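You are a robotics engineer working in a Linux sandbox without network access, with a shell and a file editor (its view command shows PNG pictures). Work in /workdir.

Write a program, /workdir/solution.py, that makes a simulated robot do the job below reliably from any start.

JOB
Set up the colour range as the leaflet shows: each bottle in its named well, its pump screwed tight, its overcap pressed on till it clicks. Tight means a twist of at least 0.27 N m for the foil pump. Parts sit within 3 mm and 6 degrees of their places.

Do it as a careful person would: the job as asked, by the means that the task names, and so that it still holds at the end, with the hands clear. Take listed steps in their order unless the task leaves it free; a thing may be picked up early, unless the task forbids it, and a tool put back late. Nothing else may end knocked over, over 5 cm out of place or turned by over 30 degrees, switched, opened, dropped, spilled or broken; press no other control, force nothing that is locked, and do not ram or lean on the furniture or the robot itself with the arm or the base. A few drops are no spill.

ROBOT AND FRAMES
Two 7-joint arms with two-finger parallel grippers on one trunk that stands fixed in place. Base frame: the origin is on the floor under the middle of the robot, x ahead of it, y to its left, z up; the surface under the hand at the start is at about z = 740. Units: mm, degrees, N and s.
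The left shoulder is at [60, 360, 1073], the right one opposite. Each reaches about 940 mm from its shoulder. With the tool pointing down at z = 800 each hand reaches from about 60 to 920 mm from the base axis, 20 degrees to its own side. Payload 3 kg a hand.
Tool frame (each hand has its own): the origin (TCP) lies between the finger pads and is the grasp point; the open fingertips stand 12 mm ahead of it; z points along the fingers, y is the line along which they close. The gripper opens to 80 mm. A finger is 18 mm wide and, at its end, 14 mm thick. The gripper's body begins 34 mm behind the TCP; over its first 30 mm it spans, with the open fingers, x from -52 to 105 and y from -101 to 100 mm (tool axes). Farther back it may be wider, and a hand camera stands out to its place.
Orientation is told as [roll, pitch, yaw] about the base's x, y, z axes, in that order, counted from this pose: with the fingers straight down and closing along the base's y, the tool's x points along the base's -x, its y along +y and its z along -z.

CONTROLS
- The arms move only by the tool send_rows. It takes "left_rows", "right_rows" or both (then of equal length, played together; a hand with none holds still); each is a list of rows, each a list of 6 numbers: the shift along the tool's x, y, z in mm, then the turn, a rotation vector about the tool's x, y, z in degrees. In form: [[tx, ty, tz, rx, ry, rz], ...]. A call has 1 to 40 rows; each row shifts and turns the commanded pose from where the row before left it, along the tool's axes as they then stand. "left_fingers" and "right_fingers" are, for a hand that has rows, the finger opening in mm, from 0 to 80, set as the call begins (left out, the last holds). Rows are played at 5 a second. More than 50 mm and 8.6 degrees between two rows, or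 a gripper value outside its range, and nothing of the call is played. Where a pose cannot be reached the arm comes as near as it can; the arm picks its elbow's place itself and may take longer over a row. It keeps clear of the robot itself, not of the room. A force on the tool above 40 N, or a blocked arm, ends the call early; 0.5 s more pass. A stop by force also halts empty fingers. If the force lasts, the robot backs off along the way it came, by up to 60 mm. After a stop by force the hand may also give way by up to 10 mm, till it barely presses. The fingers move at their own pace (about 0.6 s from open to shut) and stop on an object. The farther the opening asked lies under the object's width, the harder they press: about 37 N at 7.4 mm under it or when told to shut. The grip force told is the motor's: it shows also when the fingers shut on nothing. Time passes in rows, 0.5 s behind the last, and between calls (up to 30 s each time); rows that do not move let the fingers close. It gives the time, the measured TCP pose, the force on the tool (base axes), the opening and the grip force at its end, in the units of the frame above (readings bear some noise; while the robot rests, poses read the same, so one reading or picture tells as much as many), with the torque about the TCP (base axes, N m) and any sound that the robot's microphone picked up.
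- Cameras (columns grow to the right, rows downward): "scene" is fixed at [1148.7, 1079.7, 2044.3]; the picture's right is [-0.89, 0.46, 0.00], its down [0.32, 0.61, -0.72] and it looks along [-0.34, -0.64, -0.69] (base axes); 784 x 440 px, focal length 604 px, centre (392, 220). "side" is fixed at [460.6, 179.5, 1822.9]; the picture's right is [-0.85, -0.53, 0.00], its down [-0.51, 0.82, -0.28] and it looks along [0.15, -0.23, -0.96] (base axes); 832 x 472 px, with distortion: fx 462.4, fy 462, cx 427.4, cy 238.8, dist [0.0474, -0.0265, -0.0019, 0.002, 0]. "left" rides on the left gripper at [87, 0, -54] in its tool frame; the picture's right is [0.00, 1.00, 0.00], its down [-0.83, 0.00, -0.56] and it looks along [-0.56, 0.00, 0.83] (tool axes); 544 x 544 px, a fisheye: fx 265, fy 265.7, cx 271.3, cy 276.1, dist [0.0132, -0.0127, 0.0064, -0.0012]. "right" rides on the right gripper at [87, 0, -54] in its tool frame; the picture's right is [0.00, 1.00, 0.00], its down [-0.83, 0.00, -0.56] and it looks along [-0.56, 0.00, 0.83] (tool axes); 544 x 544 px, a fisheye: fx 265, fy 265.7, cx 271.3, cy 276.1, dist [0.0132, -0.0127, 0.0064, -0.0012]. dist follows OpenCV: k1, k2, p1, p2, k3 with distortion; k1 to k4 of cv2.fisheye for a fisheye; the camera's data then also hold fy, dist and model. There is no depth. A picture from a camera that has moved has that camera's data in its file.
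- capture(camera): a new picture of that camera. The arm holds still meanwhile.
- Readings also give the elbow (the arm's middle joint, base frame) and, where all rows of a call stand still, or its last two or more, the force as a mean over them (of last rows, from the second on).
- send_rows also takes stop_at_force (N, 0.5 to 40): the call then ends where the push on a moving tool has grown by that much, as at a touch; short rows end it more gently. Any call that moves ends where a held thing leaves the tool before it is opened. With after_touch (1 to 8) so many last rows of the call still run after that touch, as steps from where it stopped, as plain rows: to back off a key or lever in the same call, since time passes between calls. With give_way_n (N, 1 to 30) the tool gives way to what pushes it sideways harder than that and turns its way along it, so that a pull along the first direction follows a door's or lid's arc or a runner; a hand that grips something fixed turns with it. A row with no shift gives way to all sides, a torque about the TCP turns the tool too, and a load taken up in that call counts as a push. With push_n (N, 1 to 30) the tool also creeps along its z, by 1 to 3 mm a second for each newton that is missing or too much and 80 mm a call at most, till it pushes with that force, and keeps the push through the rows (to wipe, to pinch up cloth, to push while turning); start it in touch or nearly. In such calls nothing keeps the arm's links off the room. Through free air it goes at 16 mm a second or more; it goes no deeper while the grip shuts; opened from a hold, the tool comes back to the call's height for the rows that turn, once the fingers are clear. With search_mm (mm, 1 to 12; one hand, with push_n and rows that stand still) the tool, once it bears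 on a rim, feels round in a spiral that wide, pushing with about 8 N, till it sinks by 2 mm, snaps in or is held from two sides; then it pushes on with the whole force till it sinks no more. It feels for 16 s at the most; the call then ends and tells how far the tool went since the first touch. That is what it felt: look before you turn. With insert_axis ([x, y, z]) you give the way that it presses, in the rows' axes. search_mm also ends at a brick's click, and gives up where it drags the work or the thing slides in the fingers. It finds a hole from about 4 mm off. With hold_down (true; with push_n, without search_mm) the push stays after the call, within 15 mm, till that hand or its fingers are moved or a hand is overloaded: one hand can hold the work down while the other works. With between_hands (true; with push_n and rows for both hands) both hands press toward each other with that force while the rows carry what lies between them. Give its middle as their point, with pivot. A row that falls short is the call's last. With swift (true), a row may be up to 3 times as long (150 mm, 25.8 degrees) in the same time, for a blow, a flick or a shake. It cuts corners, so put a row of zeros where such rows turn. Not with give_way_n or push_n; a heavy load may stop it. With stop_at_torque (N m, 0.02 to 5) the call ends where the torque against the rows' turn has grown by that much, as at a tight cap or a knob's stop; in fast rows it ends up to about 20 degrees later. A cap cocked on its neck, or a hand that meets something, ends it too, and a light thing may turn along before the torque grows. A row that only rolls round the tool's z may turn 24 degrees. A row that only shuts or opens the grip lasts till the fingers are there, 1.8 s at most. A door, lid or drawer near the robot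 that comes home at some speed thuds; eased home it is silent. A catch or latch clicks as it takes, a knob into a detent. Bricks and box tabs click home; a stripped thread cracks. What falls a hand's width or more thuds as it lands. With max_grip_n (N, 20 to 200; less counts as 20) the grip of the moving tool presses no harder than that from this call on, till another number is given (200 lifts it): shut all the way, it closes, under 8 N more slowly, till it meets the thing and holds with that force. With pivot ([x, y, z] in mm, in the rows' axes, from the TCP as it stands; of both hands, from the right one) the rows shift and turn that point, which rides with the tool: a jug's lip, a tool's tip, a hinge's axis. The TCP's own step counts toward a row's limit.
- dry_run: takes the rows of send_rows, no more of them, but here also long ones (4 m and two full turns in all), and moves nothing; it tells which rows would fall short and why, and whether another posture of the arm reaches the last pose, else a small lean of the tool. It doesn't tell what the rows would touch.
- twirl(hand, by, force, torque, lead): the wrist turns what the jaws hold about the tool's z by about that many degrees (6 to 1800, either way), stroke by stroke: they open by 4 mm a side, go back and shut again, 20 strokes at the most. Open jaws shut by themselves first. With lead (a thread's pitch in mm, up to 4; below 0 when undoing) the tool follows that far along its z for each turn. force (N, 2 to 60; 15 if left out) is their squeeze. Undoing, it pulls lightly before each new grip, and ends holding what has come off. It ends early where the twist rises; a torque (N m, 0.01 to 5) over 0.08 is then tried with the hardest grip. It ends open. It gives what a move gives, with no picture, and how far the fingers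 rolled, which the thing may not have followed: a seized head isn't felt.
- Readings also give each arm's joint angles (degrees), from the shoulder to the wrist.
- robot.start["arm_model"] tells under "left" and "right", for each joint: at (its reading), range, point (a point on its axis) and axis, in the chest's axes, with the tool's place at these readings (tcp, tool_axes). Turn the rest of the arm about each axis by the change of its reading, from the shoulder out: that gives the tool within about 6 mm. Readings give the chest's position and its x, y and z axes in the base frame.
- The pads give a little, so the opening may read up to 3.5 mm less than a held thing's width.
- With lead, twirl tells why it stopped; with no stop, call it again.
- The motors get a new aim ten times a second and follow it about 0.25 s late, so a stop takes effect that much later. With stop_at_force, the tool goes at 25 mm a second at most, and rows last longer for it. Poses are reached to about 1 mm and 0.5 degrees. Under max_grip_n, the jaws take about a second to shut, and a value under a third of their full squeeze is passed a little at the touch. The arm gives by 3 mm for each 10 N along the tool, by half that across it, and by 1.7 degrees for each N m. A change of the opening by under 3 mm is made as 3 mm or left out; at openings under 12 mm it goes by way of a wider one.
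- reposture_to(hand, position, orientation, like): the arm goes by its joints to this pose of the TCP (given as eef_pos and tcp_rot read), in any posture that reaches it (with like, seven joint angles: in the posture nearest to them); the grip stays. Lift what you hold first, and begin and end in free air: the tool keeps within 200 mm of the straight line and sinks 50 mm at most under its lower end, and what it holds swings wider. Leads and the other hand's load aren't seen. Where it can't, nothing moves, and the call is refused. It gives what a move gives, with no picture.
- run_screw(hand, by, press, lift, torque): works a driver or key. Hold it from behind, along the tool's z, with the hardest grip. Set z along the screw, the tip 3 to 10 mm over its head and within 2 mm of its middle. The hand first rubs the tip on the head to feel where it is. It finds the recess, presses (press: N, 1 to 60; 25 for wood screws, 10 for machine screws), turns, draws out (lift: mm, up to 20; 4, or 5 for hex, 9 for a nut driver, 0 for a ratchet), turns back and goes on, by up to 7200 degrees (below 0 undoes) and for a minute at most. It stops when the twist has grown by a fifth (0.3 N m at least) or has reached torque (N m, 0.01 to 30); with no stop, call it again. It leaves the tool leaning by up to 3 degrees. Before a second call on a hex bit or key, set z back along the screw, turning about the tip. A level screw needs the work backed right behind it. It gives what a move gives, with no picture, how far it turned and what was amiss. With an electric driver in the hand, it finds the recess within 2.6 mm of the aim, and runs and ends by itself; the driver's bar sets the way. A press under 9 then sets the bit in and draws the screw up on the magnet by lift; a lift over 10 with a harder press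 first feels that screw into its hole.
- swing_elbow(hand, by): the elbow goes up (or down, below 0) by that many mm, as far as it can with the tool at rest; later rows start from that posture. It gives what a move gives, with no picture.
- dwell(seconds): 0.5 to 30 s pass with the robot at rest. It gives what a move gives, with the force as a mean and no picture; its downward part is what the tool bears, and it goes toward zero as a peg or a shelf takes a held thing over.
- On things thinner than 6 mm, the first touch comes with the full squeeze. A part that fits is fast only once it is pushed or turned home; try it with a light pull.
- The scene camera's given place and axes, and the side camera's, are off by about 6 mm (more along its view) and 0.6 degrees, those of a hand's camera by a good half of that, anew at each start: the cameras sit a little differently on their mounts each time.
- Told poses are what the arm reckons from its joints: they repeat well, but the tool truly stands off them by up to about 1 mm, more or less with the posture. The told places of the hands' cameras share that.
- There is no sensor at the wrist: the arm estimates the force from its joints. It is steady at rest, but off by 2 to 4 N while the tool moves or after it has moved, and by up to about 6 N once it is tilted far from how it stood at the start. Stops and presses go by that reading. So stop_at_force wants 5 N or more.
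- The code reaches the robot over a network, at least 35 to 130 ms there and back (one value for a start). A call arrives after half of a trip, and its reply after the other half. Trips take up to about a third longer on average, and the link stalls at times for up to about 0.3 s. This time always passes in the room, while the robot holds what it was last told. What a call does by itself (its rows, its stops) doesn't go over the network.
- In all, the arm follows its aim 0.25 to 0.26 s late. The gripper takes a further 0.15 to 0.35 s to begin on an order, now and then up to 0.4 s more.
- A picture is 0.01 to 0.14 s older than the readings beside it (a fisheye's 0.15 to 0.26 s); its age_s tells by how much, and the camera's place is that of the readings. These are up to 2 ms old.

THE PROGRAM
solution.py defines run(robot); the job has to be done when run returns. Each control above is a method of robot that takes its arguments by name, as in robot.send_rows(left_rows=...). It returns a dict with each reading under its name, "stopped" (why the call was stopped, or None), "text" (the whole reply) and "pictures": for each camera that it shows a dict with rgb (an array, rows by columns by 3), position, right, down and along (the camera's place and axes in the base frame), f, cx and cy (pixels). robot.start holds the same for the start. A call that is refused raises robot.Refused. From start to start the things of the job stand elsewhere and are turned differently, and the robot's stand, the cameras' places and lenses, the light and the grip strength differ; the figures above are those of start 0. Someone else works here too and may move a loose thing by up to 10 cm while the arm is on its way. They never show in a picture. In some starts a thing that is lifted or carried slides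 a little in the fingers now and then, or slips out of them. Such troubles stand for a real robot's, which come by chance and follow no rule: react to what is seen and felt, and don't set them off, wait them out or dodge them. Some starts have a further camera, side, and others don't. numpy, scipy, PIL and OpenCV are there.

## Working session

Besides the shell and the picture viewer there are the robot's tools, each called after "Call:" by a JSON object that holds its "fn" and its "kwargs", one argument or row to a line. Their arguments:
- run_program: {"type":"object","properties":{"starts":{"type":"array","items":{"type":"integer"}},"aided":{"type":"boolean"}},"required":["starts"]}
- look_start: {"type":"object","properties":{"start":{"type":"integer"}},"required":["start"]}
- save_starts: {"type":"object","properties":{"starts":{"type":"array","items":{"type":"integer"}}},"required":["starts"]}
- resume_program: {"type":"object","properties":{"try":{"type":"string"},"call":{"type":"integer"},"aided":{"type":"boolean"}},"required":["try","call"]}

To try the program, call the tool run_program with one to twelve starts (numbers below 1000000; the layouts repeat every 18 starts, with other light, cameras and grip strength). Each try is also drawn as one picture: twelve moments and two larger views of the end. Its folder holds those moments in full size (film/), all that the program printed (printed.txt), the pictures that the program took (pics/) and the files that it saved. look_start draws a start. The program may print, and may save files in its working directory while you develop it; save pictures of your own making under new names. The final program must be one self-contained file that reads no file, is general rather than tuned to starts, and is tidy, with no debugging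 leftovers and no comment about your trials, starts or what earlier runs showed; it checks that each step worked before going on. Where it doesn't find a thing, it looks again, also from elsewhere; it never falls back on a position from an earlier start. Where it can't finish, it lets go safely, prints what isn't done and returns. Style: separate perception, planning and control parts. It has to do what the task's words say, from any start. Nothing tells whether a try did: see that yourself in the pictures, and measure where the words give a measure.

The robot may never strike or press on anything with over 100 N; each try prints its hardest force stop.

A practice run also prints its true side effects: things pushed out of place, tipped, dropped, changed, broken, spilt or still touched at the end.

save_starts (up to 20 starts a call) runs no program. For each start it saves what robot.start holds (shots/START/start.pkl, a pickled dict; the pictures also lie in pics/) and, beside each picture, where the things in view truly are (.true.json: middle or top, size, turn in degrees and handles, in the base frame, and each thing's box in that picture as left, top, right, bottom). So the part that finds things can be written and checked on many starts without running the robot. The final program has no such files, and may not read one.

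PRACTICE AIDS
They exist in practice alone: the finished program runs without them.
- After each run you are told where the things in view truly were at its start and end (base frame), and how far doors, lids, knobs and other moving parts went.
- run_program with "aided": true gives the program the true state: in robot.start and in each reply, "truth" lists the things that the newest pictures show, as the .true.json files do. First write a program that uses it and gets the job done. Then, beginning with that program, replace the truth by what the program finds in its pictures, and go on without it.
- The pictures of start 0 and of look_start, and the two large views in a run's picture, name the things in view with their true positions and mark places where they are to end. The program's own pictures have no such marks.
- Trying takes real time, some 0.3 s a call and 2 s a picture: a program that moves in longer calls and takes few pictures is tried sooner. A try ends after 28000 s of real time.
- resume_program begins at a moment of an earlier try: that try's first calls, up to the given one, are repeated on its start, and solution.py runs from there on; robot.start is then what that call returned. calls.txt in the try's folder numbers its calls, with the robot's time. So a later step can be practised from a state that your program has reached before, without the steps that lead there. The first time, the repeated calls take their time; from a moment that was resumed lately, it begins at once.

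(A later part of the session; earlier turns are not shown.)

```bash
cd /workdir; cat src/e4_job.py dev/log.py
```

```text
class Job:
    """The order of the work, and what to do when a step goes wrong."""
    TRIES = 5
    EASY, BLOCKED = 12.0, 9.0   # costs: of a transfer that needs no better one, and of a grip that is too cramped

    def __init__(self, robot):
        self.arms = Arms(robot)
        self.eyes = Eyes(self.arms)
        self.skills = Skills(self.arms, self.eyes)
        self.last_seen = {}

    @property
    def world(self):
        return self.arms.world

    @property
    def handling(self):
        return Handling(self.arms.planner, self.world)

    def work(self):
        self.eyes.survey()
        wells = self.world.wells
        self.stage(self.stand_bottle, wells, lambda well: not well.has(BOTTLE))
        self.stage(self.fit_pump, wells, lambda well: well.has(BOTTLE) and not well.tight)
        self.stage(self.fit_cap, wells[::-1], lambda well: well.tight and not well.clicked)

    def stage(self, step, wells, is_due):
        """Does a step at each well that is due for it; where it fails, the others go first."""
        tries = dict.fromkeys(wells, 0)
        while due := [well for well in wells if is_due(well) and tries[well] < self.TRIES]:
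            well = min(due, key=tries.get)
            tries[well] += 1
            try:
                step(well)
            except Trouble as trouble:
                print(f"{trouble}; trying anew")
                self.recover(trouble)

    def recover(self, trouble):
        """Frees the hand, and notes where a part went missing."""
        if isinstance(trouble, Gone):
            self.last_seen[trouble.part.shape] = trouble.part.middle
        hand = self.arms.hands[self.arms.active]
        if hand.load is not None and not hand.squeezing:
            self.last_seen[hand.load.shape] = hand.load.carried_by(hand.pose).middle
            self.skills.release(hand)
        hand.ease()
        if hand.load is None and hand.squeezing:
            hand.open(hand.width + 12)
        self.arms.rise(hand)

    def loose(self, shape):
        """The loose parts of a shape, after a search for those that are missing."""
        self.eyes.search(shape, self.last_seen.pop(shape, None))
        return self.world.all_loose(shape)

    def final_relief(self, without=None):
        """The table as it will be when the last overcap is fetched."""
        finished = [part for well in self.world.wells for part in well.finished()]
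        return Relief(self.world, finished + [cap for cap in self.world.all_loose(CAP) if cap is not without])

    def lay_aside(self, part, goal, shun=()):
        """Moves a part to a free spot from which it can be brought to the goal. Tells whether there was a way."""
        now = self.arms.relief(without=[part])
        later = self.final_relief(part) if part.shape is CAP else now
        transfer = self.handling.detour(part, goal, now, later, self.goal_relief(goal), shun)
        if transfer:
            self.skills.put_down(self.skills.pick(transfer), transfer.goal)
        return transfer is not None

    def goal_relief(self, goal):
        return self.arms.relief(without=[part for part in self.world.parts
                                         if part.shape is not BOTTLE and part.distance(goal.foot) < 8])

    def fetch(self, choose, well, shape):
        """Picks up one of the parts that `choose` gives, in a grip in which it can be put into its seat at the well."""
        goal = well.seat(shape)
        for spare in (2, 1, 0):
            parts = choose()
            if not parts:
                raise Trouble(f"no {shape.name} is found for the {well.name} well")
            reliefs = {part: self.arms.relief(without=[part]) for part in parts}
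            best = cheapest(self.handling.transfer(part, [goal], reliefs[part], self.goal_relief(goal)) for part in parts)
            if best and (best.cost < self.EASY or spare < 2):
                return self.skills.pick(best)
            part = min(parts, key=lambda part: self.handling.pick_cost(part, reliefs[part]))
            if not spare or not self.lay_aside(part, goal):
                break
        raise Trouble(f"no {shape.name} can be brought to the {well.name} well")

    def rescue_caps(self, well):
        """Moves those overcaps that could no longer be reached once this well and the others are filled."""
        for cap in self.loose(CAP):
            if cap.distance(well.floor) < 200 and \
                    self.handling.pick_cost(cap, self.final_relief(cap)) > self.BLOCKED:
                if not cap.oriented:
                    self.eyes.orient(cap)
                goal = self.world.wells[2].finished()[2]
                while not self.lay_aside(cap, goal):
                    bottle = min(self.world.all_loose(BOTTLE), key=lambda bottle: bottle.distance(cap.middle), default=None)
                    if bottle is None or bottle.distance(cap.middle) > 140 or \
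                            not self.lay_aside(bottle, self.world.wells[WELL_NAMES.index(bottle.colour)].seat(BOTTLE), [cap]):
                        break

    def stand_bottle(self, well):
        self.loose(BOTTLE)
        self.rescue_caps(well)
        hand = self.fetch(lambda: [bottle for bottle in self.loose(BOTTLE) if bottle.colour == well.name], well, BOTTLE)
        self.skills.insert(hand, well)
        self.skills.let_stand(hand, well)

    def fit_pump(self, well):
        if not well.has(PUMP):
            hand = self.fetch(lambda: self.loose(PUMP)[:2], well, PUMP)
            self.skills.insert(hand, well)
            self.skills.let_stand(hand, well)
        self.skills.screw(well)

    def oriented_caps(self):
        for cap in self.loose(CAP):
            if not cap.oriented:
                self.eyes.orient(cap)
        return self.world.all_loose(CAP)

    def fit_cap(self, well):
        if not well.has(CAP):
            hand, snaps = self.fetch(self.oriented_caps, well, CAP), self.arms.link.snaps
            self.skills.insert(hand, well)
            self.skills.let_stand(hand, well)
            well.clicked = self.arms.link.snaps > snaps
        if not well.clicked:
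            self.skills.press(well)

    def finish(self):
        for side in SIDES:
            self.arms.park(side)


def run(robot):
    job = Job(robot)
    job.work()
    job.finish()


# ---------------- development aids (not part of the final file)
import pickle, json, time, traceback, builtins, functools
from PIL import Image
np.set_printoptions(precision=1, suppress=True, linewidth=220)
def log(*a):
    with open('log.txt', 'a') as f: f.write(' '.join(str(x) for x in a) + '\n')
DEV = {'n': 0, 'calls': 0, 'truth': None, 'stack': []}
SH = {'display bottle': BOTTLE, 'foil pump': PUMP, 'pump overcap': CAP}
def r1(x): return np.round(np.asarray(x, float), 1).tolist()
def near_truth(point, shape=None, T=None):
    T = [t for t in (T or DEV['truth'] or []) if t['name'] in SH and shape in (None, SH[t['name']])]
    return min(T, key=lambda t: np.linalg.norm(np.array(t['centre']) - point), default=None)
def centre(part): return part.point((part.shape.top + part.shape.bottom) / 2 - 7 * (part.shape is PUMP))
def versus(part):
    t = near_truth(centre(part), part.shape)
    return '' if t is None else f"true-err {r1(centre(part) - t['centre'])} tilt {t['tilt']} yaw {t['yaw']}"
_call = Link.call
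def _logged(self, control, **kw):
    r = _call(self, control, **kw); DEV['calls'] += 1
    DEV['truth'] = r.get('truth') or DEV['truth']
    side = kw.get('hand') or ('left' if 'left_rows' in kw else 'right' if 'right_rows' in kw else None)
    known = ('time', 'left_', 'right_', 'chest', 'left j', 'right j')
    extra = [x[:150] for x in r['text'].split('\n') if x and not x.startswith(known + ('stops so far',))]
    if side:
        opts = {k.split('_')[-1]: v for k, v in kw.items() if not k.endswith('rows') and k not in ('hand', 'position', 'orientation', 'like')}
        hand = DEV['job'].arms.hands[side]; more = ''
        if hand.load is not None: more = versus(hand.load.carried_by(hand.pose))
        elif 'screw' in DEV['stack'] and DEV['truth']:
            p, b = near_truth(hand.pose.p - 55 * UP, PUMP), near_truth(hand.pose.p - 65 * UP, BOTTLE)
            if p and b: more = f"pump {p['centre']} bottle {b['centre'][:2]} yaw {b['yaw']} tilt {b['tilt']} rel {(b['yaw'] - p['yaw']) % 360}"
        log('  ', DEV['calls'], side[0], control if control != 'send_rows' else len(kw[side + '_rows']), opts or '', 't', r['time'], 'p', r[side + '_eef_pos'], 'r', np.array(r[side + '_tcp_rot']).round(), 'q7', round(r[side + '_joint angles'][6]),
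            'F', r[side + '_ft_force'], 'Tz', r[side + '_torque'][2], 'w', r[side + '_width'], 'g', r[side + '_grip_force'], more, extra or '')
    elif extra: log('  ', DEV['calls'], control, extra)
    return r
Link.call = _logged
def _saved(self):
    if DEV['n'] >= DEV.get('budget', 230): raise KeyError('picture budget spent')
    self.rest(); r = self.link.robot.capture(camera=self.side); p = r['pictures'][self.side]; DEV['n'] += 1; DEV['calls'] += 1
    DEV['truth'] = r.get('truth') or DEV['truth']; job = DEV['job']
    rec = {k: v for k, v in p.items() if k != 'rgb'}
    rec.update(side=self.side, tool=tuple(self.pose), width=self.width, truth=DEV['truth'], mounts=job.eyes.mounts, station=job.world and tuple(job.world.station),
               load=self.load and (self.load.shape.name, self.load.foot, self.load.axis), tag=tuple(DEV['stack']), call=DEV['calls'],
               parts=job.world and [(q.shape.name, q.foot.copy(), q.axis.copy(), q.colour) for q in job.world.parts])
    pickle.dump(rec, open(f"v{DEV['n']:03d}.pkl", 'wb')); Image.fromarray(p['rgb']).save(f"v{DEV['n']:03d}.png")
    log('   pic', DEV['n'], self.side)
    return p
Hand.picture = _saved
_can = Hand.can_follow
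def _can_logged(self, path, last):
    ok = _can(self, path, last); DEV['calls'] += 1
    if not ok: log('   dry run falls short', self.side, r1(last.p))
    return ok
Hand.can_follow = _can_logged
def brief(x):
    if isinstance(x, Part): return f"{x}@{r1(x.middle)}ax{np.round(x.axis, 2).tolist()}"
    if isinstance(x, Transfer):
        g = x.grip.held; return f"T({brief(x.part)} -> {r1(x.goal.middle)} {x.pick.side} phi {np.degrees(np.arctan2(g.axis[0], -g.axis[2])) if abs(g.axis[1]) < .5 else 999:.0f} cost {x.cost:.1f})"
    if isinstance(x, Well): return x.name
    if isinstance(x, Shape): return x.name
    if isinstance(x, Exception): return repr(x)
    return ''
def traced(cls, *names):
    for name in names:
        def wrap(f, name=name):
            @functools.wraps(f)
            def g(self, *a, **k):
                log('>' * (len(DEV['stack']) + 1), name, *filter(None, map(brief, a))); DEV['stack'].append(name)
                try: return f(self, *a, **k)
                finally: DEV['stack'].pop()
            return g
        setattr(cls, name, wrap(getattr(cls, name)))
traced(Job, 'stand_bottle', 'fit_pump', 'fit_cap', 'lay_aside', 'recover')
traced(Skills, 'pick', 'put_down', 'insert', 'let_stand', 'screw', 'press')
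traced(Eyes, 'survey', 'orient')
_fit = Eyes.fit
def _fit_logged(self, part, views, reach):
    f, q = _fit(self, part, views, reach); log('   refit', brief(f), 'moved', r1(f.middle - part.middle), 'q %.2f' % q, versus(f)); return f, q
Eyes.fit = _fit_logged
_find = find_parts
def find_parts(world, shape, lying, views, area, most):
    found = _find(world, shape, lying, views, area, most + 2); log('   find', shape.name, lying, len(views), [(r1(p.middle[:2]), round(float(q), 2)) for p, q in found]); return found[:most]
_open = foot_is_open
def foot_is_open(cap, views):
    v = _open(cap, views); t = near_truth(cap.middle, CAP)
    log('   vote %.2f' % v, len(views), '' if t is None else 'truth says %+d' % -np.sign(heading(t['yaw']) @ cap.axis)); return v
def print(*a): builtins.print(*a); log('!!', *a)
_init = Job.__init__
def _init_logged(self, robot): DEV['job'] = self; DEV['truth'] = robot.start.get('truth'); _init(self, robot)
Job.__init__ = _init_logged
_run = run
def run(robot):
    t0 = time.time()
    try: _run(robot)
    except Exception: log(traceback.format_exc()); builtins.print('crashed', traceback.format_exc()[-300:])
    log('end; real', round(time.time() - t0), 'pics', DEV['n'], 'calls', DEV['calls'])
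```

```bash
cd /workdir; cat src/c1_plan.py src/c2_grips.py
```

```text
# ======================================================================================
# Planning: the arm's kinematics, clearances, and the choice of grips, viewpoints and routes
# ======================================================================================

class Chain:
    """Kinematics of one arm, for many postures at once. Joint angles are in radians."""
    EASY = np.radians([5.0, -5.0, 0.0, 125.0, 0.0, 60.0, -45.0])
    MARGIN = math.radians(8)
    LEAST_BEND = math.radians(34)

    def __init__(self, start, side):
        model = start["arm_model"][side]
        chest = Pose(np.array(start["chest position"], float), np.array(start["chest axes"], float).T)
        self.zero = np.radians(model["at"])
        self.low, self.high = np.radians(model["range"]).T + [[self.MARGIN], [-self.MARGIN]]
        self.low[3] = max(self.low[3], self.LEAST_BEND)
        self.points = chest.outer(model["point"])
        self.axes = unit(np.array(model["axis"]) @ chest.R.T)
        self.skews = np.cross(np.eye(3), self.axes[:, None])
        self.tool = Pose(chest.outer(model["tcp"]),
                         Rotation.from_matrix(chest.R @ np.array(model["tool_axes"]).T).as_matrix())

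    def forward(self, q):
        """The tool's poses, and a point on each joint's axis with that axis."""
        R, shift = np.tile(np.eye(3), (len(q), 1, 1)), np.zeros((len(q), 3))
        points, axes = np.empty((len(q), 7, 3)), np.empty((len(q), 7, 3))
        for i, skew in enumerate(self.skews):
            points[:, i], axes[:, i] = R @ self.points[i] + shift, R @ self.axes[i]
            angle = (q[:, i] - self.zero[i])[:, None, None]
            R = R @ (np.eye(3) + np.sin(angle) * skew + (1 - np.cos(angle)) * (skew @ skew))
            shift = points[:, i] - R @ self.points[i]
        return Pose(R @ self.tool.p + shift, R @ self.tool.R), points, axes

    def solve(self, poses, seed=None):
        """Joint angles for the poses, near the seed if there is one, and which poses are reached."""
        q = np.array(np.broadcast_to(self.EASY if seed is None else seed, (len(poses.p), 7)))
        if seed is None:
            q = self._descend(poses, q, 16, free=True)[0]
        q, miss = self._descend(poses, q, 16, free=False)
        return q, miss < 1.0

    def _descend(self, poses, q, steps, free):
        """Damped least squares. Left free, the last joint wraps round and the elbow seeks its ease."""
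        lever = 300.0
        middle = (self.low[6] + self.high[6]) / 2
        for _ in range(steps):
            tool, points, axes = self.forward(q)
            twist = Rotation.from_matrix(poses.R @ tool.R.transpose(0, 2, 1)).as_rotvec()
            error = np.concatenate([(poses.p - tool.p) / lever, twist], 1)
            miss = np.linalg.norm(error, axis=1) * lever
            if miss.max() < 0.05:
                break
            columns = np.concatenate([np.cross(axes, tool.p[:, None] - points) / lever, axes], 2)
            jacobian = columns.transpose(0, 2, 1)
            ease = (self.EASY - q) * [0, 0, 0.2, 0, 0.03, 0, 0] * free
            rest = error[..., None] - jacobian @ ease[..., None]
            step = (columns @ np.linalg.solve(jacobian @ columns + 1e-3 * np.eye(6), rest))[..., 0] + ease
            q = q + step * np.minimum(1, 0.5 / (np.abs(step).max(1, keepdims=True) + 1e-9))
            if free:
                q[:, 6] = (q[:, 6] - middle + math.pi) % math.tau + middle - math.pi
                q[:, :6] = np.clip(q[:, :6], self.low[:6], self.high[:6])
            else:
                q = np.clip(q, self.low, self.high)
        return q, miss

    def strain(self, q):
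        """How awkward each posture is: near a joint's stop, or with the wrist almost straight."""
        room = np.degrees(np.minimum(q - self.low, self.high - q))
        degrees = np.degrees(q)
        return ((np.clip(25 - room, 0, None) / 10) ** 2).sum(1) + \
            (np.clip(np.abs(degrees[:, 2]) - 35, 0, None) / 20) ** 2 + \
            (np.clip(np.abs(degrees[:, 4]) - 80, 0, None) / 20) ** 2 + \
            (np.clip(np.abs(degrees[:, 5] - 85) - 62, 0, None) / 8) ** 2

    def limb_points(self, q):
        """Points along the middle of the forearm and the wrist."""
        points = self.forward(q)[1]
        share = np.linspace(0, 1, 8)[:, None]
        return np.concatenate([points[:, 3:4] * (1 - share) + points[:, 5:6] * share, points[:, 6:7]], 1)


class Margin(NamedTuple):
    beside: float
    above: float
    above_ground: float


TIGHT, NEAR, WIDE = Margin(2, 1, 1), Margin(6, 3, 1), Margin(14, 5, 1)
ROOMY, LIMB = Margin(32, 28, 45), Margin(70, 62, 62)
TRAVEL = Margin(32, 25, 165)    # high enough to pass over a bottle wherever it may have been put


class Relief:
    """Height maps of everything on the table, each grown by a margin."""
    CELL, CORNER, SIZE = 2.0, np.array([-200.0, -1000.0]), (1000, 800)

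    def __init__(self, world, parts):
        self.table = world.station.p[2] + TABLE.top
        self.mat = world.station.outer(MAT.corners)
        hulls = world.fixed_hulls() + [hull for part in parts for hull in part.hulls()]
        self.hulls = sorted(hulls, key=lambda hull: hull[:, 2].max())
        self.maps = {}

    def _draw(self, margin):
        heights = np.full(self.SIZE, self.table + margin.above_ground, np.float32)
        layers = [(self.mat, margin.above_ground)] + [(hull, margin.above) for hull in self.hulls]
        for hull, above in sorted(layers, key=lambda layer: layer[0][:, 2].max() + layer[1]):
            grown = (hull[:, None] + margin.beside * heading(np.arange(0, 360, 22.5))).reshape(-1, 3)
            cells = np.round((grown[:, :2] - self.CORNER) / self.CELL).astype(np.int32)
            cv2.fillConvexPoly(heights, cv2.convexHull(cells), float(hull[:, 2].max() + above))
        return heights

    def gap(self, points, margin):
        """How high each set of points stands over the relief; below 0 it is in the way."""
        if margin not in self.maps:
            self.maps[margin] = self._draw(margin)
        cells = np.rint((points[..., :2] - self.CORNER) / self.CELL).astype(np.intp)
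        heights = self.maps[margin][np.clip(cells[..., 1], 0, self.SIZE[0] - 1),
                                    np.clip(cells[..., 0], 0, self.SIZE[1] - 1)]
        return (points[..., 2] - heights).min(-1)


def hand_points(opening, load=None):
    """Points all over the hand and what it holds, in the tool's frame."""
    clouds = []
    for block in finger_blocks(opening) + HAND_BLOCKS:
        spacing = 13 if block[2][1] > -100 else 26
        points = grid(*(np.linspace(a, b, math.ceil((b - a) / spacing) + 1) for a, b in block))
        low, high = np.array(block).T
        clouds.append(points[((points == low) | (points == high)).any(1)])
    if load is not None:
        for a, b, *radii in load.shape.sections:
            along = np.linspace(a, b, math.ceil((b - a) / 20) + 1)
            clouds.append(load.rings(along, np.full(len(along), max(radii)), 8).reshape(-1, 3))
    return np.concatenate(clouds)


class Stop(NamedTuple):
    """A pose for one hand, the posture that reaches it, and how much speaks against it."""
    side: str
    pose: Pose
    q: np.ndarray
    cost: float


class Wish(NamedTuple):
    """A point to look at, and where the camera should be as seen from it."""
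    target: np.ndarray
    azimuth: float
    elevation: float
    distance: float


class Planner:
    """Chooses poses that an arm reaches, and that the hand can come down to and leave upward."""
    PARK = {"left": (330.0, 470.0, 1190.0), "right": (330.0, -430.0, 1190.0)}

    def __init__(self, start):
        self.chains = {side: Chain(start, side) for side in SIDES}

    def rate(self, side, poses, relief, opening, rise=0.0):
        """The cost of each pose (infinite where it cannot be had) and its posture."""
        chain = self.chains[side]
        cost, q = np.full(len(poses.p), np.inf), np.zeros((len(poses.p), 7))
        points = poses.outer(hand_points(opening))
        free = np.flatnonzero(relief.gap(points, TIGHT) >= 0)
        if not len(free):
            return cost, q
        poses, points = poses.at(free), points[free]
        q[free], reached = chain.solve(poses)
        lift = np.maximum(np.broadcast_to(rise, cost.shape)[free], -relief.gap(points, TRAVEL))
        raised, reached_above = chain.solve(poses.raised(lift), q[free])
        clear = relief.gap(chain.limb_points(q[free]), LIMB) >= 0
        crowding = 6.0 * (relief.gap(points, NEAR) < 0) + 1.5 * (relief.gap(points, WIDE) < 0)
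        strain = np.maximum(chain.strain(q[free]), chain.strain(raised))
        cost[free] = np.where(reached & reached_above & clear, crowding + strain, np.inf)
        return cost, q

    def best(self, side, poses, relief, opening, now, extra=0.0, rise=0.0):
        """The best of the poses, or None; those near the posture that the arm has now are preferred."""
        cost, q = self.rate(side, poses, relief, opening, rise)
        cost = cost + extra + 0.5 * np.abs(q - now).max(1)
        index = int(cost.argmin())
        return Stop(side, poses.at(index), q[index], cost[index]) if np.isfinite(cost[index]) else None

    def parking(self, side):
        pose = Pose(np.array([self.PARK[side]]), frame(-UP, heading([180.0])))
        return Stop(side, pose.at(0), self.chains[side].solve(pose)[0][0], 0.0)

    def upright(self, side, place, relief, opening):
        """An upright pose at the place, with the wrist wound back as far as it goes; or None."""
        chain = self.chains[side]
        poses = Pose(np.tile(place, (24, 1)), frame(-UP, heading(np.arange(24) * 15.0)))
        cost, q = self.rate(side, poses, relief, opening)
        if not np.isfinite(cost).any():
            return None
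        index = int(cost.argmin())
        back = chain.high[6] - math.radians(8) - q[index, 6]
        pose = Pose(place, poses.R[index] @ turn(UP, -math.degrees(back)))
        return Stop(side, pose, q[index] + back * np.eye(7)[6], cost[index])

    def viewpoint(self, side, relief, blinds, wish, now, load, opening):
        """A pose for the hand's camera as near to the wished one as can be, with none of the blinds in sight."""
        swing, climb, stretch, aim = grid((0, -25, 25, -50, 50, -90, 90, -135, 135, 180), (0, -12, 14, 28),
                                          (1, 1.25, 1.55, 2), (8, -10, 26)).T
        out, steep = heading(wish.azimuth + swing), np.minimum(wish.elevation + climb, 86)
        rays = np.cos(np.radians(steep))[:, None] * out + np.sin(np.radians(steep))[:, None] * UP
        eyes = wish.target + (wish.distance * stretch)[:, None] * rays
        R = frame(-UP, out) @ turn([0, 1, 0], steep - CAMERA_DIP - aim)
        poses = Pose(eyes - R @ CAMERA_AT, R)
        sight = wish.target + rays[:, None] * np.arange(25.0, 300.0, 6.0)[:, None]
        extra = np.abs(swing) / 20 + np.abs(climb) / 12 + 4 * (stretch - 1) + np.abs(aim - 8) / 30 + \
            4.0 * (blinds.gap(sight, NEAR) < 0) + 3.0 * (blinds.gap(sight, WIDE) < 0)
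        extra[relief.gap(poses.outer(hand_points(opening, load)), ROOMY) < 0] = np.inf
        wanted = np.argsort(extra)[:200]
        return self.best(side, poses.at(wanted), relief, opening, now, extra[wanted])

    def routes(self, start, q, stop, relief, body):
        """Ways from above the start to above the stop, clear of everything: the direct one first."""
        chain = self.chains[stop.side]
        ends = Pose(np.array([start.p, stop.pose.p]), np.array([start.R, stop.pose.R]))
        ends = ends.raised(np.maximum(0, -relief.gap(ends.outer(body), TRAVEL)))
        (first, last), _ = chain.solve(ends, np.array([q, stop.q]))
        halfway = (first + last) / 2
        drawn_in = np.r_[halfway[0], Chain.EASY[1:6], halfway[6]]
        for postures in ((first, last), (first, drawn_in, last)):
            legs = [np.linspace(a, b, math.ceil(np.degrees(np.abs(b - a)).max() / 2.5) + 2)
                    for a, b in itertools.pairwise(postures)]
            joints = np.concatenate(legs)
            path = chain.forward(joints)[0]
            share = np.linspace(0, 1, len(joints))[:, None]
            path = path.shifted((ends.p[0] - path.p[0]) * (1 - share) + (ends.p[1] - path.p[-1]) * share)
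            path.R[[0, -1]] = ends.R
            lack = np.maximum(-relief.gap(path.outer(body), TRAVEL), -relief.gap(chain.limb_points(joints), LIMB))
            lack = ndimage.maximum_filter1d(np.maximum(lack, 0), 3)
            lift = np.minimum(np.maximum.accumulate(lack), np.maximum.accumulate(lack[::-1])[::-1])
            path = path.raised(lift)
            if lift.max() < 250 and chain.solve(path, joints)[1].all():
                yield path


class Fit(NamedTuple):
    """How the fingers take a shape."""
    lowest: float       # how near to its foot they may come
    width: float
    opening: float
    squeeze: float


FITS = {BOTTLE: Fit(106.5, 22.4, 42.0, 200.0), PUMP: Fit(4.5, 27.0, 41.0, 200.0), CAP: Fit(4.5, 23.0, 37.0, 20.0)}
SPINS = np.arange(0.0, 360.0, 15.0)


class Grip(NamedTuple):
    """A way to hold a part: where it then is in the tool's frame, how wide it is there, and what speaks against it."""
    held: Part
    width: float
    cost: float


def side_grip(shape, tilt):
    """A grip across the axis. Untilted, the hand comes from the part's top; tilted, the fingers spare the ground."""
    sine, cosine = math.sin(math.radians(tilt)), math.cos(math.radians(tilt))
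    along = FITS[shape].lowest + FINGER_AHEAD * abs(cosine) + FINGER_HALF * abs(sine)
    ahead = max(0.0, FINGER_AHEAD * abs(sine) + FINGER_HALF * abs(cosine) + 2.5 - shape.radius) * (abs(tilt) >= 45)
    axis = np.array([sine, 0.0, -cosine])
    foot = ahead * np.array([np.sign(tilt) * cosine, 0.0, abs(sine)]) - (along if cosine > -0.01 else shape.top - along) * axis
    return Grip(Part(shape, foot, axis), FITS[shape].width, abs(tilt) / 60)


def grips_for(shape):
    tilts = (15, 30, 45, 52, 60, 68, 75, 90) + (105, 120, 135) * (shape is CAP)
    grips = [side_grip(shape, 0)] + [side_grip(shape, sign * tilt) for tilt in tilts for sign in (1, -1)]
    if shape is CAP:
        grips += [Grip(Part(CAP, np.array([0.0, -sign * CAP.top / 2, 6.5]), np.array([0.0, sign, 0.0])), CAP.top, 4.0)
                  for sign in (1, -1)]
    return grips


def holding(helds, part):
    """The tool's poses in which each of the held parts coincides with the part: a full turn round its axis."""
    axes, feet = np.array([held.axis for held in helds]), np.array([held.foot for held in helds])
    R = frame(part.axis, across(part.axis)) @ turn(UP, SPINS) @ np.swapaxes(frame(axes, across(axes)), 1, 2)[:, None]
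    return Pose((part.foot - (R @ feet[:, None, :, None])[..., 0]).reshape(-1, 3), R.reshape(-1, 3, 3))


def aligned(pose, held, part):
    """The pose nearest to the given one in which the held part coincides with the part."""
    axis = pose.R @ held.axis
    R = turn(np.cross(axis, part.axis), angle_between(axis, part.axis)) @ pose.R
    return Pose(part.foot - R @ held.foot, R)


class Transfer(NamedTuple):
    """One hand takes a part in a grip and brings it to a goal."""
    part: Part
    goal: Part
    grip: Grip
    pick: Stop
    cost: float


def cheapest(choices):
    return min(filter(None, choices), key=lambda choice: choice.cost, default=None)


class Handling:
    """Plans how parts get from where they are to where they belong, if need be by way of a free spot on the mat."""
    SPOTS = grid(np.arange(-175, 70, 30), np.arange(-110, 380, 30), [0])

    def __init__(self, planner, world):
        self.planner, self.world = planner, world

    def _rate(self, side, helds, part, relief):
        """Poses, costs and postures, by grip and by spin, for having the part where it is."""
        poses = holding(helds, part)
        level = np.flatnonzero(np.abs(poses.R[:, 2, 1]) < 0.05)
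        cost, q = np.full(len(poses.p), np.inf), np.zeros((len(poses.p), 7))
        rise = -relief.gap(np.vstack(part.hulls()), TRAVEL)
        cost[level], q[level] = self.planner.rate(side, poses.at(level), relief, FITS[part.shape].opening, rise)
        return poses, cost.reshape(len(helds), -1), q.reshape(len(helds), -1, 7)

    def _grip_costs(self, side, part, relief):
        grips = grips_for(part.shape)
        return self._rate(side, [grip.held for grip in grips], part, relief)[1].min(1)

    def pick_cost(self, part, relief):
        own = [grip.cost for grip in grips_for(part.shape)]
        return min((self._grip_costs(side, part, relief) + own).min() for side in SIDES)

    def transfer(self, part, goals, at_part, at_goal, penalties=itertools.repeat(0.0)):
        """The cheapest way for one hand to bring the part to one of the goals, or None."""
        choices = []
        for side in SIDES:
            grips = grips_for(part.shape)
            grips = list(itertools.compress(grips, np.isfinite(self._grip_costs(side, part, at_part))))
            if not grips:
                continue
            helds, own = [grip.held for grip in grips], np.array([grip.cost for grip in grips])
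            poses, picks, q_pick = self._rate(side, helds, part, at_part)
            for goal, penalty in zip(goals, penalties):
                _, puts, q_put = self._rate(side, helds, goal, at_goal)
                cost = (picks + own[:, None])[:, :, None] + puts[:, None] + \
                    0.5 * np.abs(q_pick[:, :, None] - q_put[:, None]).max(-1)
                i, j, k = np.unravel_index(cost.argmin(), cost.shape)
                if np.isfinite(cost[i, j, k]):
                    pick = Stop(side, poses.at(i * len(SPINS) + j), q_pick[i, j], picks[i, j])
                    choices.append(Transfer(part, goal, grips[i], pick, cost[i, j, k] + penalty))
        return cheapest(choices)

    def put(self, side, held, goal, relief, now):
        """The best stop at which a hand has what it holds at the goal, or None."""
        poses, cost, q = self._rate(side, [held], goal, relief)
        cost = cost[0] + 0.5 * np.abs(q[0] - now).max(1)
        index = int(cost.argmin())
        return Stop(side, poses.at(index), q[0, index], cost[index]) if np.isfinite(cost[index]) else None

    def rests(self, part, shun=()):
        """Ways for the part to rest at free spots of the mat, well apart from the station and from each other."""
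        local = self.SPOTS[~PLINTH.holds(self.SPOTS, 55) & ~RACK.holds(self.SPOTS, 100)]
        spots = self.world.station.outer(local)
        room = np.full(len(spots), 130.0)
        for other in self.world.parts + [well.finished()[0] for well in self.world.wells]:
            if other is not part:
                room = np.minimum(room, other.distance(spots) + 45 * (other.lying or other.shape is CAP))
        for other in (part, *shun):
            room = np.minimum(room, 0.6 * other.distance(spots) + 30)
        chosen = []
        for spot in spots[np.argsort(-room + 0.05 * np.abs(local[:, 1]), kind="stable")]:
            if len(chosen) < 6 and all(np.linalg.norm(spot - other) > 75 for other in chosen):
                chosen.append(spot)
        chosen = [spot for spot in chosen if all(other.distance(spot) > other.shape.radius + 28
                                                 for other in self.world.parts if other is not part)]
        ways = [(False, 0)] * (part.shape is not PUMP) + [(True, angle) for angle in range(0, 360, 45)] * (part.shape is not BOTTLE)
        return [Part(part.shape, *(rows[0] for rows in resting(self.world, part.shape, lying, np.array([[*spot[:2], angle]]))))
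                for spot in chosen for lying, angle in ways]

    def detour(self, part, goal, now, later, at_goal, shun=()):
        """The first leg of a way to the goal by a free spot, with the cost of both legs; or None."""
        own = np.array([grip.cost for grip in grips_for(part.shape)])
        ends = {side: self._grip_costs(side, goal, at_goal) + own for side in SIDES}
        rests = self.rests(part, shun)
        onward = [min(40.0, *((self._grip_costs(side, rest, later) + ends[side]).min() for side in SIDES)) + 2.0 * rest.lying
                  for rest in rests]
        return self.transfer(part, rests, now, now, onward)
```

```bash
cd /workdir; grep -nE "^>|!!" runs/022_start7/log.txt | cut -c1-170
```

```text
1:> survey
51:> stand_bottle black
52:>> pick T(black bottle@[477.5, 131.2, 812.5]ax[0.0, 0.0, 1.0] -> [604.3, 98.6, 820.5] right phi 0 cost 0.2)
67:>> insert black
79:>> let_stand black
84:> stand_bottle white
85:>> pick T(white bottle@[698.3, 346.7, 812.5]ax[0.0, 0.0, 1.0] -> [604.3, 34.6, 820.5] left phi 0 cost 0.2)
101:>> insert white
113:>> let_stand white
118:> stand_bottle blue
119:>> pick T(blue bottle@[503.6, 276.6, 812.5]ax[0.0, 0.0, 1.0] -> [604.3, -29.4, 820.5] right phi -15 cost 0.6)
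135:>> insert blue
147:>> let_stand blue
152:> stand_bottle amber
153:>> pick T(amber bottle@[480.6, 68.3, 812.5]ax[0.0, 0.0, 1.0] -> [604.4, -93.4, 820.5] right phi 0 cost 0.1)
165:>> insert amber
176:>> let_stand amber
181:> stand_bottle clear
182:>> pick T(clear bottle@[546.7, 397.8, 812.5]ax[0.0, 0.0, 1.0] -> [604.4, -157.4, 820.5] left phi 0 cost 0.6)
196:>> insert clear
207:>> let_stand clear
212:> fit_pump black
213:>> pick T(pump@[486.5, -225.0, 887.0]ax[0.0, 0.0, 1.0] -> [604.6, 98.9, 893.5] left phi 0 cost 3.3)
228:>> insert black
299:!! the pump does not go into its place at the black well; trying anew
300:> recover Trouble('the pump does not go into its place at the black well')
302:> fit_pump white
303:>> pick T(pump@[486.6, -275.2, 887.0]ax[0.0, 0.0, 1.0] -> [603.3, 34.4, 893.5] left phi 0 cost 3.5)
305:!! the pump slipped out of the left hand; trying anew
306:> recover Trouble('the pump slipped out of the left hand')
308:> fit_pump blue
339:>> pick T(pump@[486.6, -275.2, 887.0]ax[0.0, 0.0, 1.0] -> [605.1, -29.2, 893.5] left phi 0 cost 3.4)
351:>> insert blue
362:>> let_stand blue
367:>> screw blue
445:> fit_pump amber
446:>> pick T(pump@[486.6, -325.2, 887.0]ax[0.0, 0.0, 1.0] -> [605.8, -93.0, 893.5] left phi -15 cost 3.5)
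458:>> insert amber
461:!! the pump slipped out of the left hand; trying anew
462:> recover Trouble('the pump slipped out of the left hand')
464:> fit_pump clear
517:>> pick T(pump@[486.3, -425.1, 887.0]ax[0.0, 0.0, 1.0] -> [605.0, -157.4, 893.5] right phi -15 cost 3.5)
531:>> insert clear
555:>> let_stand clear
560:>> screw clear
681:> fit_pump black
682:>> pick T(pump@[486.7, -375.5, 887.0]ax[0.0, 0.0, 1.0] -> [604.6, 98.3, 893.5] right phi -15 cost 3.8)
697:>> insert black
766:!! the pump does not go into its place at the black well; trying anew
767:> recover Trouble('the pump does not go into its place at the black well')
769:> fit_pump white
770:>> lay_aside pump@[746.8, -99.4, 753.5]ax[0.01, -1.0, 0.0] pump@[603.3, 34.4, 893.5]ax[0.0, 0.0, 1.0]
771:!! no pump can be brought to the white well; trying anew
772:> recover Trouble('no pump can be brought to the white well')
773:> fit_pump amber
774:>> lay_aside pump@[746.8, -99.4, 753.5]ax[0.01, -1.0, 0.0] pump@[605.8, -93.0, 893.5]ax[0.0, 0.0, 1.0]
775:!! no pump can be brought to the amber well; trying anew
776:> recover Trouble('no pump can be brought to the amber well')
777:> fit_pump black
778:>> lay_aside pump@[746.8, -99.4, 753.5]ax[0.01, -1.0, 0.0] pump@[604.6, 98.8, 893.5]ax[0.0, 0.0, 1.0]
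779:!! no pump can be brought to the black well; trying anew
780:> recover Trouble('no pump can be brought to the black well')
781:> fit_pump white
782:>> lay_aside pump@[746.8, -99.4, 753.5]ax[0.01, -1.0, 0.0] pump@[603.3, 34.4, 893.5]ax[0.0, 0.0, 1.0]
783:!! no pump can be brought to the white well; trying anew
784:> recover Trouble('no pump can be brought to the white well')
785:> fit_pump amber
786:>> lay_aside pump@[746.8, -99.4, 753.5]ax[0.01, -1.0, 0.0] pump@[605.8, -93.0, 893.5]ax[0.0, 0.0, 1.0]
787:!! no pump can be brought to the amber well; trying anew
788:> recover Trouble('no pump can be brought to the amber well')
789:> fit_pump black
790:>> lay_aside pump@[746.8, -99.4, 753.5]ax[0.01, -1.0, 0.0] pump@[604.6, 98.8, 893.5]ax[0.0, 0.0, 1.0]
791:!! no pump can be brought to the black well; trying anew
792:> recover Trouble('no pump can be brought to the black well')
793:> fit_pump white
794:>> lay_aside pump@[746.8, -99.4, 753.5]ax[0.01, -1.0, 0.0] pump@[603.3, 34.4, 893.5]ax[0.0, 0.0, 1.0]
795:!! no pump can be brought to the white well; trying anew
796:> recover Trouble('no pump can be brought to the white well')
797:> fit_pump amber
798:>> lay_aside pump@[746.8, -99.4, 753.5]ax[0.01, -1.0, 0.0] pump@[605.8, -93.0, 893.5]ax[0.0, 0.0, 1.0]
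799:!! no pump can be brought to the amber well; trying anew
800:> recover Trouble('no pump can be brought to the amber well')
801:> fit_pump black
802:>> lay_aside pump@[746.8, -99.4, 753.5]ax[0.01, -1.0, 0.0] pump@[604.6, 98.8, 893.5]ax[0.0, 0.0, 1.0]
803:!! no pump can be brought to the black well; trying anew
804:> recover Trouble('no pump can be brought to the black well')
805:> fit_pump white
806:>> lay_aside pump@[746.8, -99.4, 753.5]ax[0.01, -1.0, 0.0] pump@[603.3, 34.4, 893.5]ax[0.0, 0.0, 1.0]
807:!! no pump can be brought to the white well; trying anew
808:> recover Trouble('no pump can be brought to the white well')
809:> fit_pump amber
810:>> lay_aside pump@[746.8, -99.4, 753.5]ax[0.01, -1.0, 0.0] pump@[605.8, -93.0, 893.5]ax[0.0, 0.0, 1.0]
811:!! no pump can be brought to the amber well; trying anew
812:> recover Trouble('no pump can be brought to the amber well')
813:> fit_cap clear
814:>> orient overcap@[473.5, -116.3, 761.5]ax[0.89, 0.46, 0.0]
824:>> orient overcap@[644.3, 197.4, 761.5]ax[0.11, -0.99, 0.0]
846:>> orient overcap@[424.6, 87.8, 761.5]ax[-0.91, -0.41, 0.0]
857:>> orient overcap@[446.2, 9.4, 761.5]ax[0.44, -0.9, 0.0]
868:>> orient overcap@[689.8, 135.5, 761.5]ax[-0.99, -0.16, 0.0]
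879:>> pick T(overcap@[447.3, 9.4, 761.5]ax[-0.44, 0.9, -0.0] -> [604.1, -156.4, 902.3] right phi -60 cost 1.9)
883:!! the pump slipped out of the right hand; trying anew
884:> recover Trouble('the pump slipped out of the right hand')
886:> fit_cap blue
887:>> pick T(overcap@[644.9, 197.7, 761.5]ax[-0.07, 1.0, -0.0] -> [603.8, -27.9, 902.0] left phi -45 cost 2.2)
901:>> insert blue
913:>> let_stand blue
918:>> press blue
933:> fit_cap clear
934:>> pick T(overcap@[447.3, 9.4, 761.5]ax[-0.44, 0.9, -0.0] -> [604.1, -156.4, 902.3] right phi -60 cost 1.9)
945:>> insert clear
957:>> let_stand clear
962:>> press clear
```

```bash
cd /workdir; sed -n '213,245p;339,366p;446,463p' runs/022_start7/log.txt | sed -E 's/ t [0-9.]+ / /; s/ q7 -?[0-9]+//; s/true-err/te/; s/ Tz -?[0-9.]+//' | cut -c1-215
```

```text
>> pick T(pump@[486.5, -225.0, 887.0]ax[0.0, 0.0, 1.0] -> [604.6, 98.9, 893.5] left phi 0 cost 3.3)
   251 l 1  p [604.6, -156.9, 927.0] r [   0.    0. -135.] F [2.0, 0.3, 1.6] w 42.2 g 0.0  
   252 l 13 {'fingers': 41.0} p [486.5, -226.1, 945.9] r [ -0.   0. -45.] F [1.3, -0.7, 2.3] w 42.2 g 0.0  
   pic 46 left
   refit pump@[486.8, -224.7, 887.0]ax[0.0, 0.0, 1.0] moved [0.2, 0.3, 0.0] q 0.35 te [-0.2, 1.3, 0.0] tilt 0 yaw -90.0
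   255 l 3  p [486.7, -224.0, 911.0] r [  0.   0. -45.] F [1.7, -1.1, 0.5] w 42.2 g 0.0  
   pic 47 left
   refit pump@[486.4, -224.7, 887.0]ax[0.0, 0.0, 1.0] moved [-0.3, 0.0, 0.0] q 0.30 te [-0.6, 1.3, 0.0] tilt 0 yaw -90.0
   258 l 3  p [487.1, -225.0, 910.2] r [  0.   0. -45.] F [1.7, 0.1, 1.3] w 42.2 g 0.1  
   259 l 3  p [485.7, -224.5, 911.1] r [ -0.  -0. -45.] F [2.1, 0.6, 2.4] w 42.2 g 0.0  
   260 l 3  p [487.1, -224.9, 911.2] r [  0.   0. -45.] F [0.7, 0.3, 1.8] w 42.2 g 0.0  
   261 l 8 {'force': 7.0} p [487.0, -224.9, 881.1] r [  0.   0. -45.] F [0.9, 1.0, 0.5] w 42.2 g 0.1  
   262 l 4 {'n': 20.0, 'fingers': 0.0} p [487.0, -224.9, 881.2] r [  0.   0. -45.] F [0.8, 1.0, 0.5] w 26.2 g 16.2  
   263 l 4 {'n': 200.0, 'fingers': 0.0} p [487.0, -224.9, 881.2] r [  0.   0. -45.] F [1.0, 1.0, 0.4] w 25.9 g 42.1  
   264 l 11  p [486.9, -224.6, 1003.2] r [  0.   0. -45.] F [0.4, 1.9, 0.4] w 25.9 g 42.1 te [-0.3, 1.0, 0.0] tilt 0 yaw -90.0 
>> insert black
   266 l 2  p [487.3, -225.3, 1033.2] r [  0.   0. -45.] F [0.6, 1.1, 1.2] w 25.9 g 42.1 te [0.0, 1.2, 0.0] tilt 0 yaw -90.0 
   267 l 12  p [604.3, 99.4, 1032.9] r [ 0.  0. 15.] F [1.1, 0.9, 1.9] w 25.8 g 41.3 te [-0.6, -0.8, 0.7] tilt 0 yaw -30.0 
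   pic 48 left
   270 l 2  p [604.7, 99.9, 1013.4] r [-0. -0. 15.] F [1.8, 1.6, 0.7] w 25.8 g 41.5 te [-1.5, -0.3, 1.2] tilt 0 yaw -30.0 
   pic 49 left
   refit black bottle@[604.6, 98.3, 820.5]ax[0.0, 0.0, 1.0] moved [0.0, -0.5, 0.0] q 0.25 te [-0.4, 0.3, 0.5] tilt 0 yaw -11.0
   273 l 3  p [604.8, 98.0, 1012.5] r [-0. -0. 15.] F [2.1, 2.0, 0.9] w 25.8 g 41.5 te [-0.4, -0.2, 1.3] tilt 0 yaw -30.0 
   274 l 3  p [605.7, 98.4, 1013.4] r [ 0.  0. 15.] F [3.1, 0.9, 2.1] w 25.8 g 41.2 te [-1.2, -0.7, 1.2] tilt 0 yaw -30.0 
   275 l 3  p [604.8, 97.9, 1013.6] r [ 0.  0. 15.] F [2.6, 1.1, 1.9] w 25.8 g 41.5 te [-0.7, 0.0, 1.4] tilt 0 yaw -30.0 
   276 l 34 {'force': 7.0} p [605.3, 97.7, 899.0] r [ 0.  0. 15.] F [0.4, 0.3, 2.1] w 25.8 g 41.4 te [-1.1, -0.4, 0.8] tilt 0 yaw -30.0 ["stopped in row 32 (left hand): the force on the tool changed by as much as wa
   277 l 5 {'force': 7.0} p [604.8, 98.1, 898.9] r [-0.  0. 15.] F [-0.1, 1.2, 1.9] w 25.8 g 41.1 te [-0.6, -0.2, 0.7] tilt 0 yaw -30.0 ["stopped in row 3 (left hand): the force on the tool changed by as much as was
   278 l 2  p [604.9, 98.0, 900.7] r [-0.  0. 15.] F [-0.3, 1.2, 0.5] w 25.8 g 41.6 te [-0.5, -0.3, 0.5] tilt 0 yaw -30.0 
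   279 l 3  p [606.5, 99.1, 901.7] r [ 0.  0. 15.] F [0.2, 0.7, 0.8] w 25.8 g 41.2 te [-1.2, 0.2, 0.5] tilt 0 yaw -30.0 
   280 l 3  p [607.0, 98.6, 901.7] r [ 0.  0. 15.] F [0.0, 0.6, 0.3] w 25.8 g 41.0 te [-0.5, -0.5, 0.5] tilt 0 yaw -30.0 
   281 l 3  p [606.2, 98.0, 900.6] r [ 0.  0. 15.] F [-0.3, 0.5, 0.2] w 25.8 g 41.1 te [-1.3, -0.1, 0.4] tilt 0 yaw -30.0 
   282 l 5 {'force': 7.0} p [606.4, 98.0, 898.8] r [ 0.  0. 15.] F [0.8, -0.3, -0.5] w 25.8 g 41.4 te [-1.1, -0.1, 0.6] tilt 0 yaw -30.0 ["stopped in row 3 (left hand): the force on the tool changed by as much as wa
   283 l 5 {'force': 7.0} p [606.7, 98.0, 898.8] r [ 0.  0. 15.] F [1.6, -0.1, 1.9] w 25.8 g 41.4 te [-0.8, -0.1, 0.6] tilt 0 yaw -30.0 ["stopped in row 3 (left hand): the force on the tool changed by as much as was
>> pick T(pump@[486.6, -275.2, 887.0]ax[0.0, 0.0, 1.0] -> [605.1, -29.2, 893.5] left phi 0 cost 3.4)
   398 l 16 {'fingers': 41.0} p [488.0, -274.1, 948.8] r [ -0.  -0. -45.] F [1.0, -0.1, 1.9] w 40.8 g 0.1  
   pic 64 left
   refit pump@[486.6, -274.9, 887.0]ax[0.0, 0.0, 1.0] moved [0.0, 0.3, 0.0] q 0.40 te [-0.4, 1.1, 0.0] tilt 0 yaw -90.0
   401 l 4  p [485.7, -275.6, 910.3] r [ -0.  -0. -45.] F [2.0, 0.3, 1.0] w 40.8 g 0.1  
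   pic 65 left
   refit pump@[486.8, -274.6, 887.0]ax[0.0, 0.0, 1.0] moved [0.2, 0.3, 0.0] q 0.30 te [-0.2, 1.4, 0.0] tilt 0 yaw -90.0
   404 l 3  p [486.9, -274.4, 911.1] r [  0.   0. -45.] F [0.9, 1.0, 1.2] w 40.8 g 0.0  
   405 l 8 {'force': 7.0} p [487.2, -274.1, 881.0] r [  0.   0. -45.] F [1.2, -0.1, 2.6] w 40.8 g 0.1  
   406 l 4 {'n': 20.0, 'fingers': 0.0} p [487.1, -274.2, 880.9] r [  0.   0. -45.] F [1.2, 0.1, 2.8] w 26.2 g 17.4  
   407 l 4 {'n': 200.0, 'fingers': 0.0} p [487.1, -274.2, 880.9] r [  0.   0. -45.] F [1.4, 0.2, 2.7] w 25.9 g 41.8  
   408 l 11  p [487.1, -274.2, 1003.3] r [  0.   0. -45.] F [2.6, 1.8, 0.3] w 25.9 g 41.7 te [-0.9, 0.8, -0.6] tilt 0 yaw -90.0 
>> insert blue
   410 l 2  p [486.1, -274.2, 1034.4] r [  0.   0. -45.] F [0.7, 0.1, 0.8] w 25.9 g 42.2 te [-0.9, 0.8, -0.5] tilt 0 yaw -90.0 
   411 l 9  p [604.8, -28.5, 1034.2] r [ -0.   0. -15.] F [0.4, 0.3, 1.3] w 25.9 g 41.9 te [-1.0, 0.3, 0.3] tilt 0 yaw -60.0 
   pic 66 left
   414 l 2  p [605.6, -28.3, 1012.6] r [ -0.   0. -15.] F [0.0, 0.9, 0.7] w 25.9 g 41.9 te [-1.2, 0.5, -0.3] tilt 0 yaw -60.0 
   pic 67 left
   refit blue bottle@[605.7, -28.9, 820.5]ax[0.0, 0.0, 1.0] moved [0.7, 0.3, 0.0] q 0.24 te [-0.3, 1.1, 0.5] tilt 0 yaw 11.0
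   417 l 34 {'force': 7.0} p [604.7, -29.3, 897.9] r [ -0.   0. -15.] F [0.2, 1.7, 0.7] w 25.8 g 41.6 te [-1.1, 0.5, 1.0] tilt 0 yaw -60.0 ["stopped in row 32 (left hand): the force on the tool changed by as much as
   418 l 5 {'force': 7.0} p [605.4, -28.9, 888.4] r [ -0.   0. -15.] F [1.1, 2.0, 2.5] w 25.8 g 41.5 te [-0.4, -0.1, 1.5] tilt 0 yaw -60.0 ["stopped in row 5 (left hand): the force on the tool changed by as much as 
   419 l 2 {'force': 7.0} p [605.5, -29.1, 888.3] r [ -0.   0. -15.] F [0.4, 2.6, 7.4] w 25.8 g 41.4 te [-0.4, 0.8, 1.4] tilt 0 yaw -60.0 
   420 l 2  p [605.5, -29.1, 888.4] r [ -0.   0. -15.] F [1.0, 2.0, 2.5] w 25.8 g 41.4 te [-0.3, 0.7, 1.5] tilt 0 yaw -60.0 
>> let_stand blue
   421 l 4 {'fingers': 41.0} p [605.5, -29.1, 888.4] r [ -0.   0. -15.] F [1.2, 2.0, 1.8] w 40.8 g 0.0  
   422 l 4  p [604.8, -29.2, 932.9] r [ -0.   0. -15.] F [1.2, -0.5, -0.5] w 40.8 g 0.0  
   pic 68 left
   refit pump@[605.7, -28.9, 893.5]ax[0.0, 0.0, 1.0] moved [0.0, 0.0, 0.0] q 0.25 te [-0.3, 1.1, 0.5] tilt 0 yaw -60.0
>> pick T(pump@[486.6, -325.2, 887.0]ax[0.0, 0.0, 1.0] -> [605.8, -93.0, 893.5] left phi -15 cost 3.5)
   504 l 2  p [604.1, -29.1, 950.7] r [  0.   0. -27.] F [1.7, 0.5, 0.4] w 40.9 g 0.0  
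   505 l 11 {'fingers': 41.0} p [486.8, -325.6, 951.6] r [ -0. -15. -90.] F [1.4, 2.0, 0.8] w 40.9 g 0.0  
   pic 71 left
   refit pump@[487.9, -324.5, 887.0]ax[0.0, 0.0, 1.0] moved [1.2, 0.7, 0.0] q 0.31 te [0.9, 1.5, 0.0] tilt 0 yaw -90.0
   508 l 4  p [487.8, -324.9, 913.2] r [  0. -15. -90.] F [1.3, 1.1, -0.3] w 40.9 g 0.1  
   pic 72 left
   refit pump@[487.9, -324.8, 887.0]ax[0.0, 0.0, 1.0] moved [0.0, -0.3, 0.0] q 0.21 te [0.9, 1.2, 0.0] tilt 0 yaw -90.0
   511 l 8 {'force': 7.0} p [487.3, -324.9, 882.5] r [  0. -15. -90.] F [1.2, 1.5, 1.4] w 40.9 g 0.1  
   512 l 4 {'n': 20.0, 'fingers': 0.0} p [487.2, -325.0, 882.4] r [  0. -15. -90.] F [1.1, 1.5, 1.5] w 26.9 g 17.2  
   513 l 4 {'n': 200.0, 'fingers': 0.0} p [487.2, -324.9, 882.4] r [  0. -15. -90.] F [1.1, 1.4, 1.2] w 26.5 g 41.3  
   514 l 11  p [487.2, -324.9, 1004.8] r [  0. -15. -90.] F [1.4, 1.2, 1.5] w 26.5 g 40.9 te [0.3, 1.2, 0.4] tilt 0 yaw -90.0 
>> insert amber
   516 l 2  p [487.6, -324.2, 1034.5] r [  0. -15. -90.] F [1.8, 1.2, 0.2] w 26.5 g 41.4 te [0.7, 0.9, 0.1] tilt 0 yaw -90.0 
   517 l 9  p [577.8, -190.0, 1034.6] r [ -1. -16. -88.] F [1.8, 0.9, 1.0] w 0.0 g 29.4 te [-28.2, -161.6, 150.2] tilt 0 yaw 18.0 ['heard: thud', 'stopped in row 6 (left hand): the held thing left the tool; the comm
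!! the pump slipped out of the left hand; trying anew
> recover Trouble('the pump slipped out of the left hand')
   518 l 4 {'fingers': 41.0} p [577.9, -190.0, 1034.6] r [ -1. -16. -88.] F [1.8, 1.2, 0.7] w 41.2 g 0.1  
```

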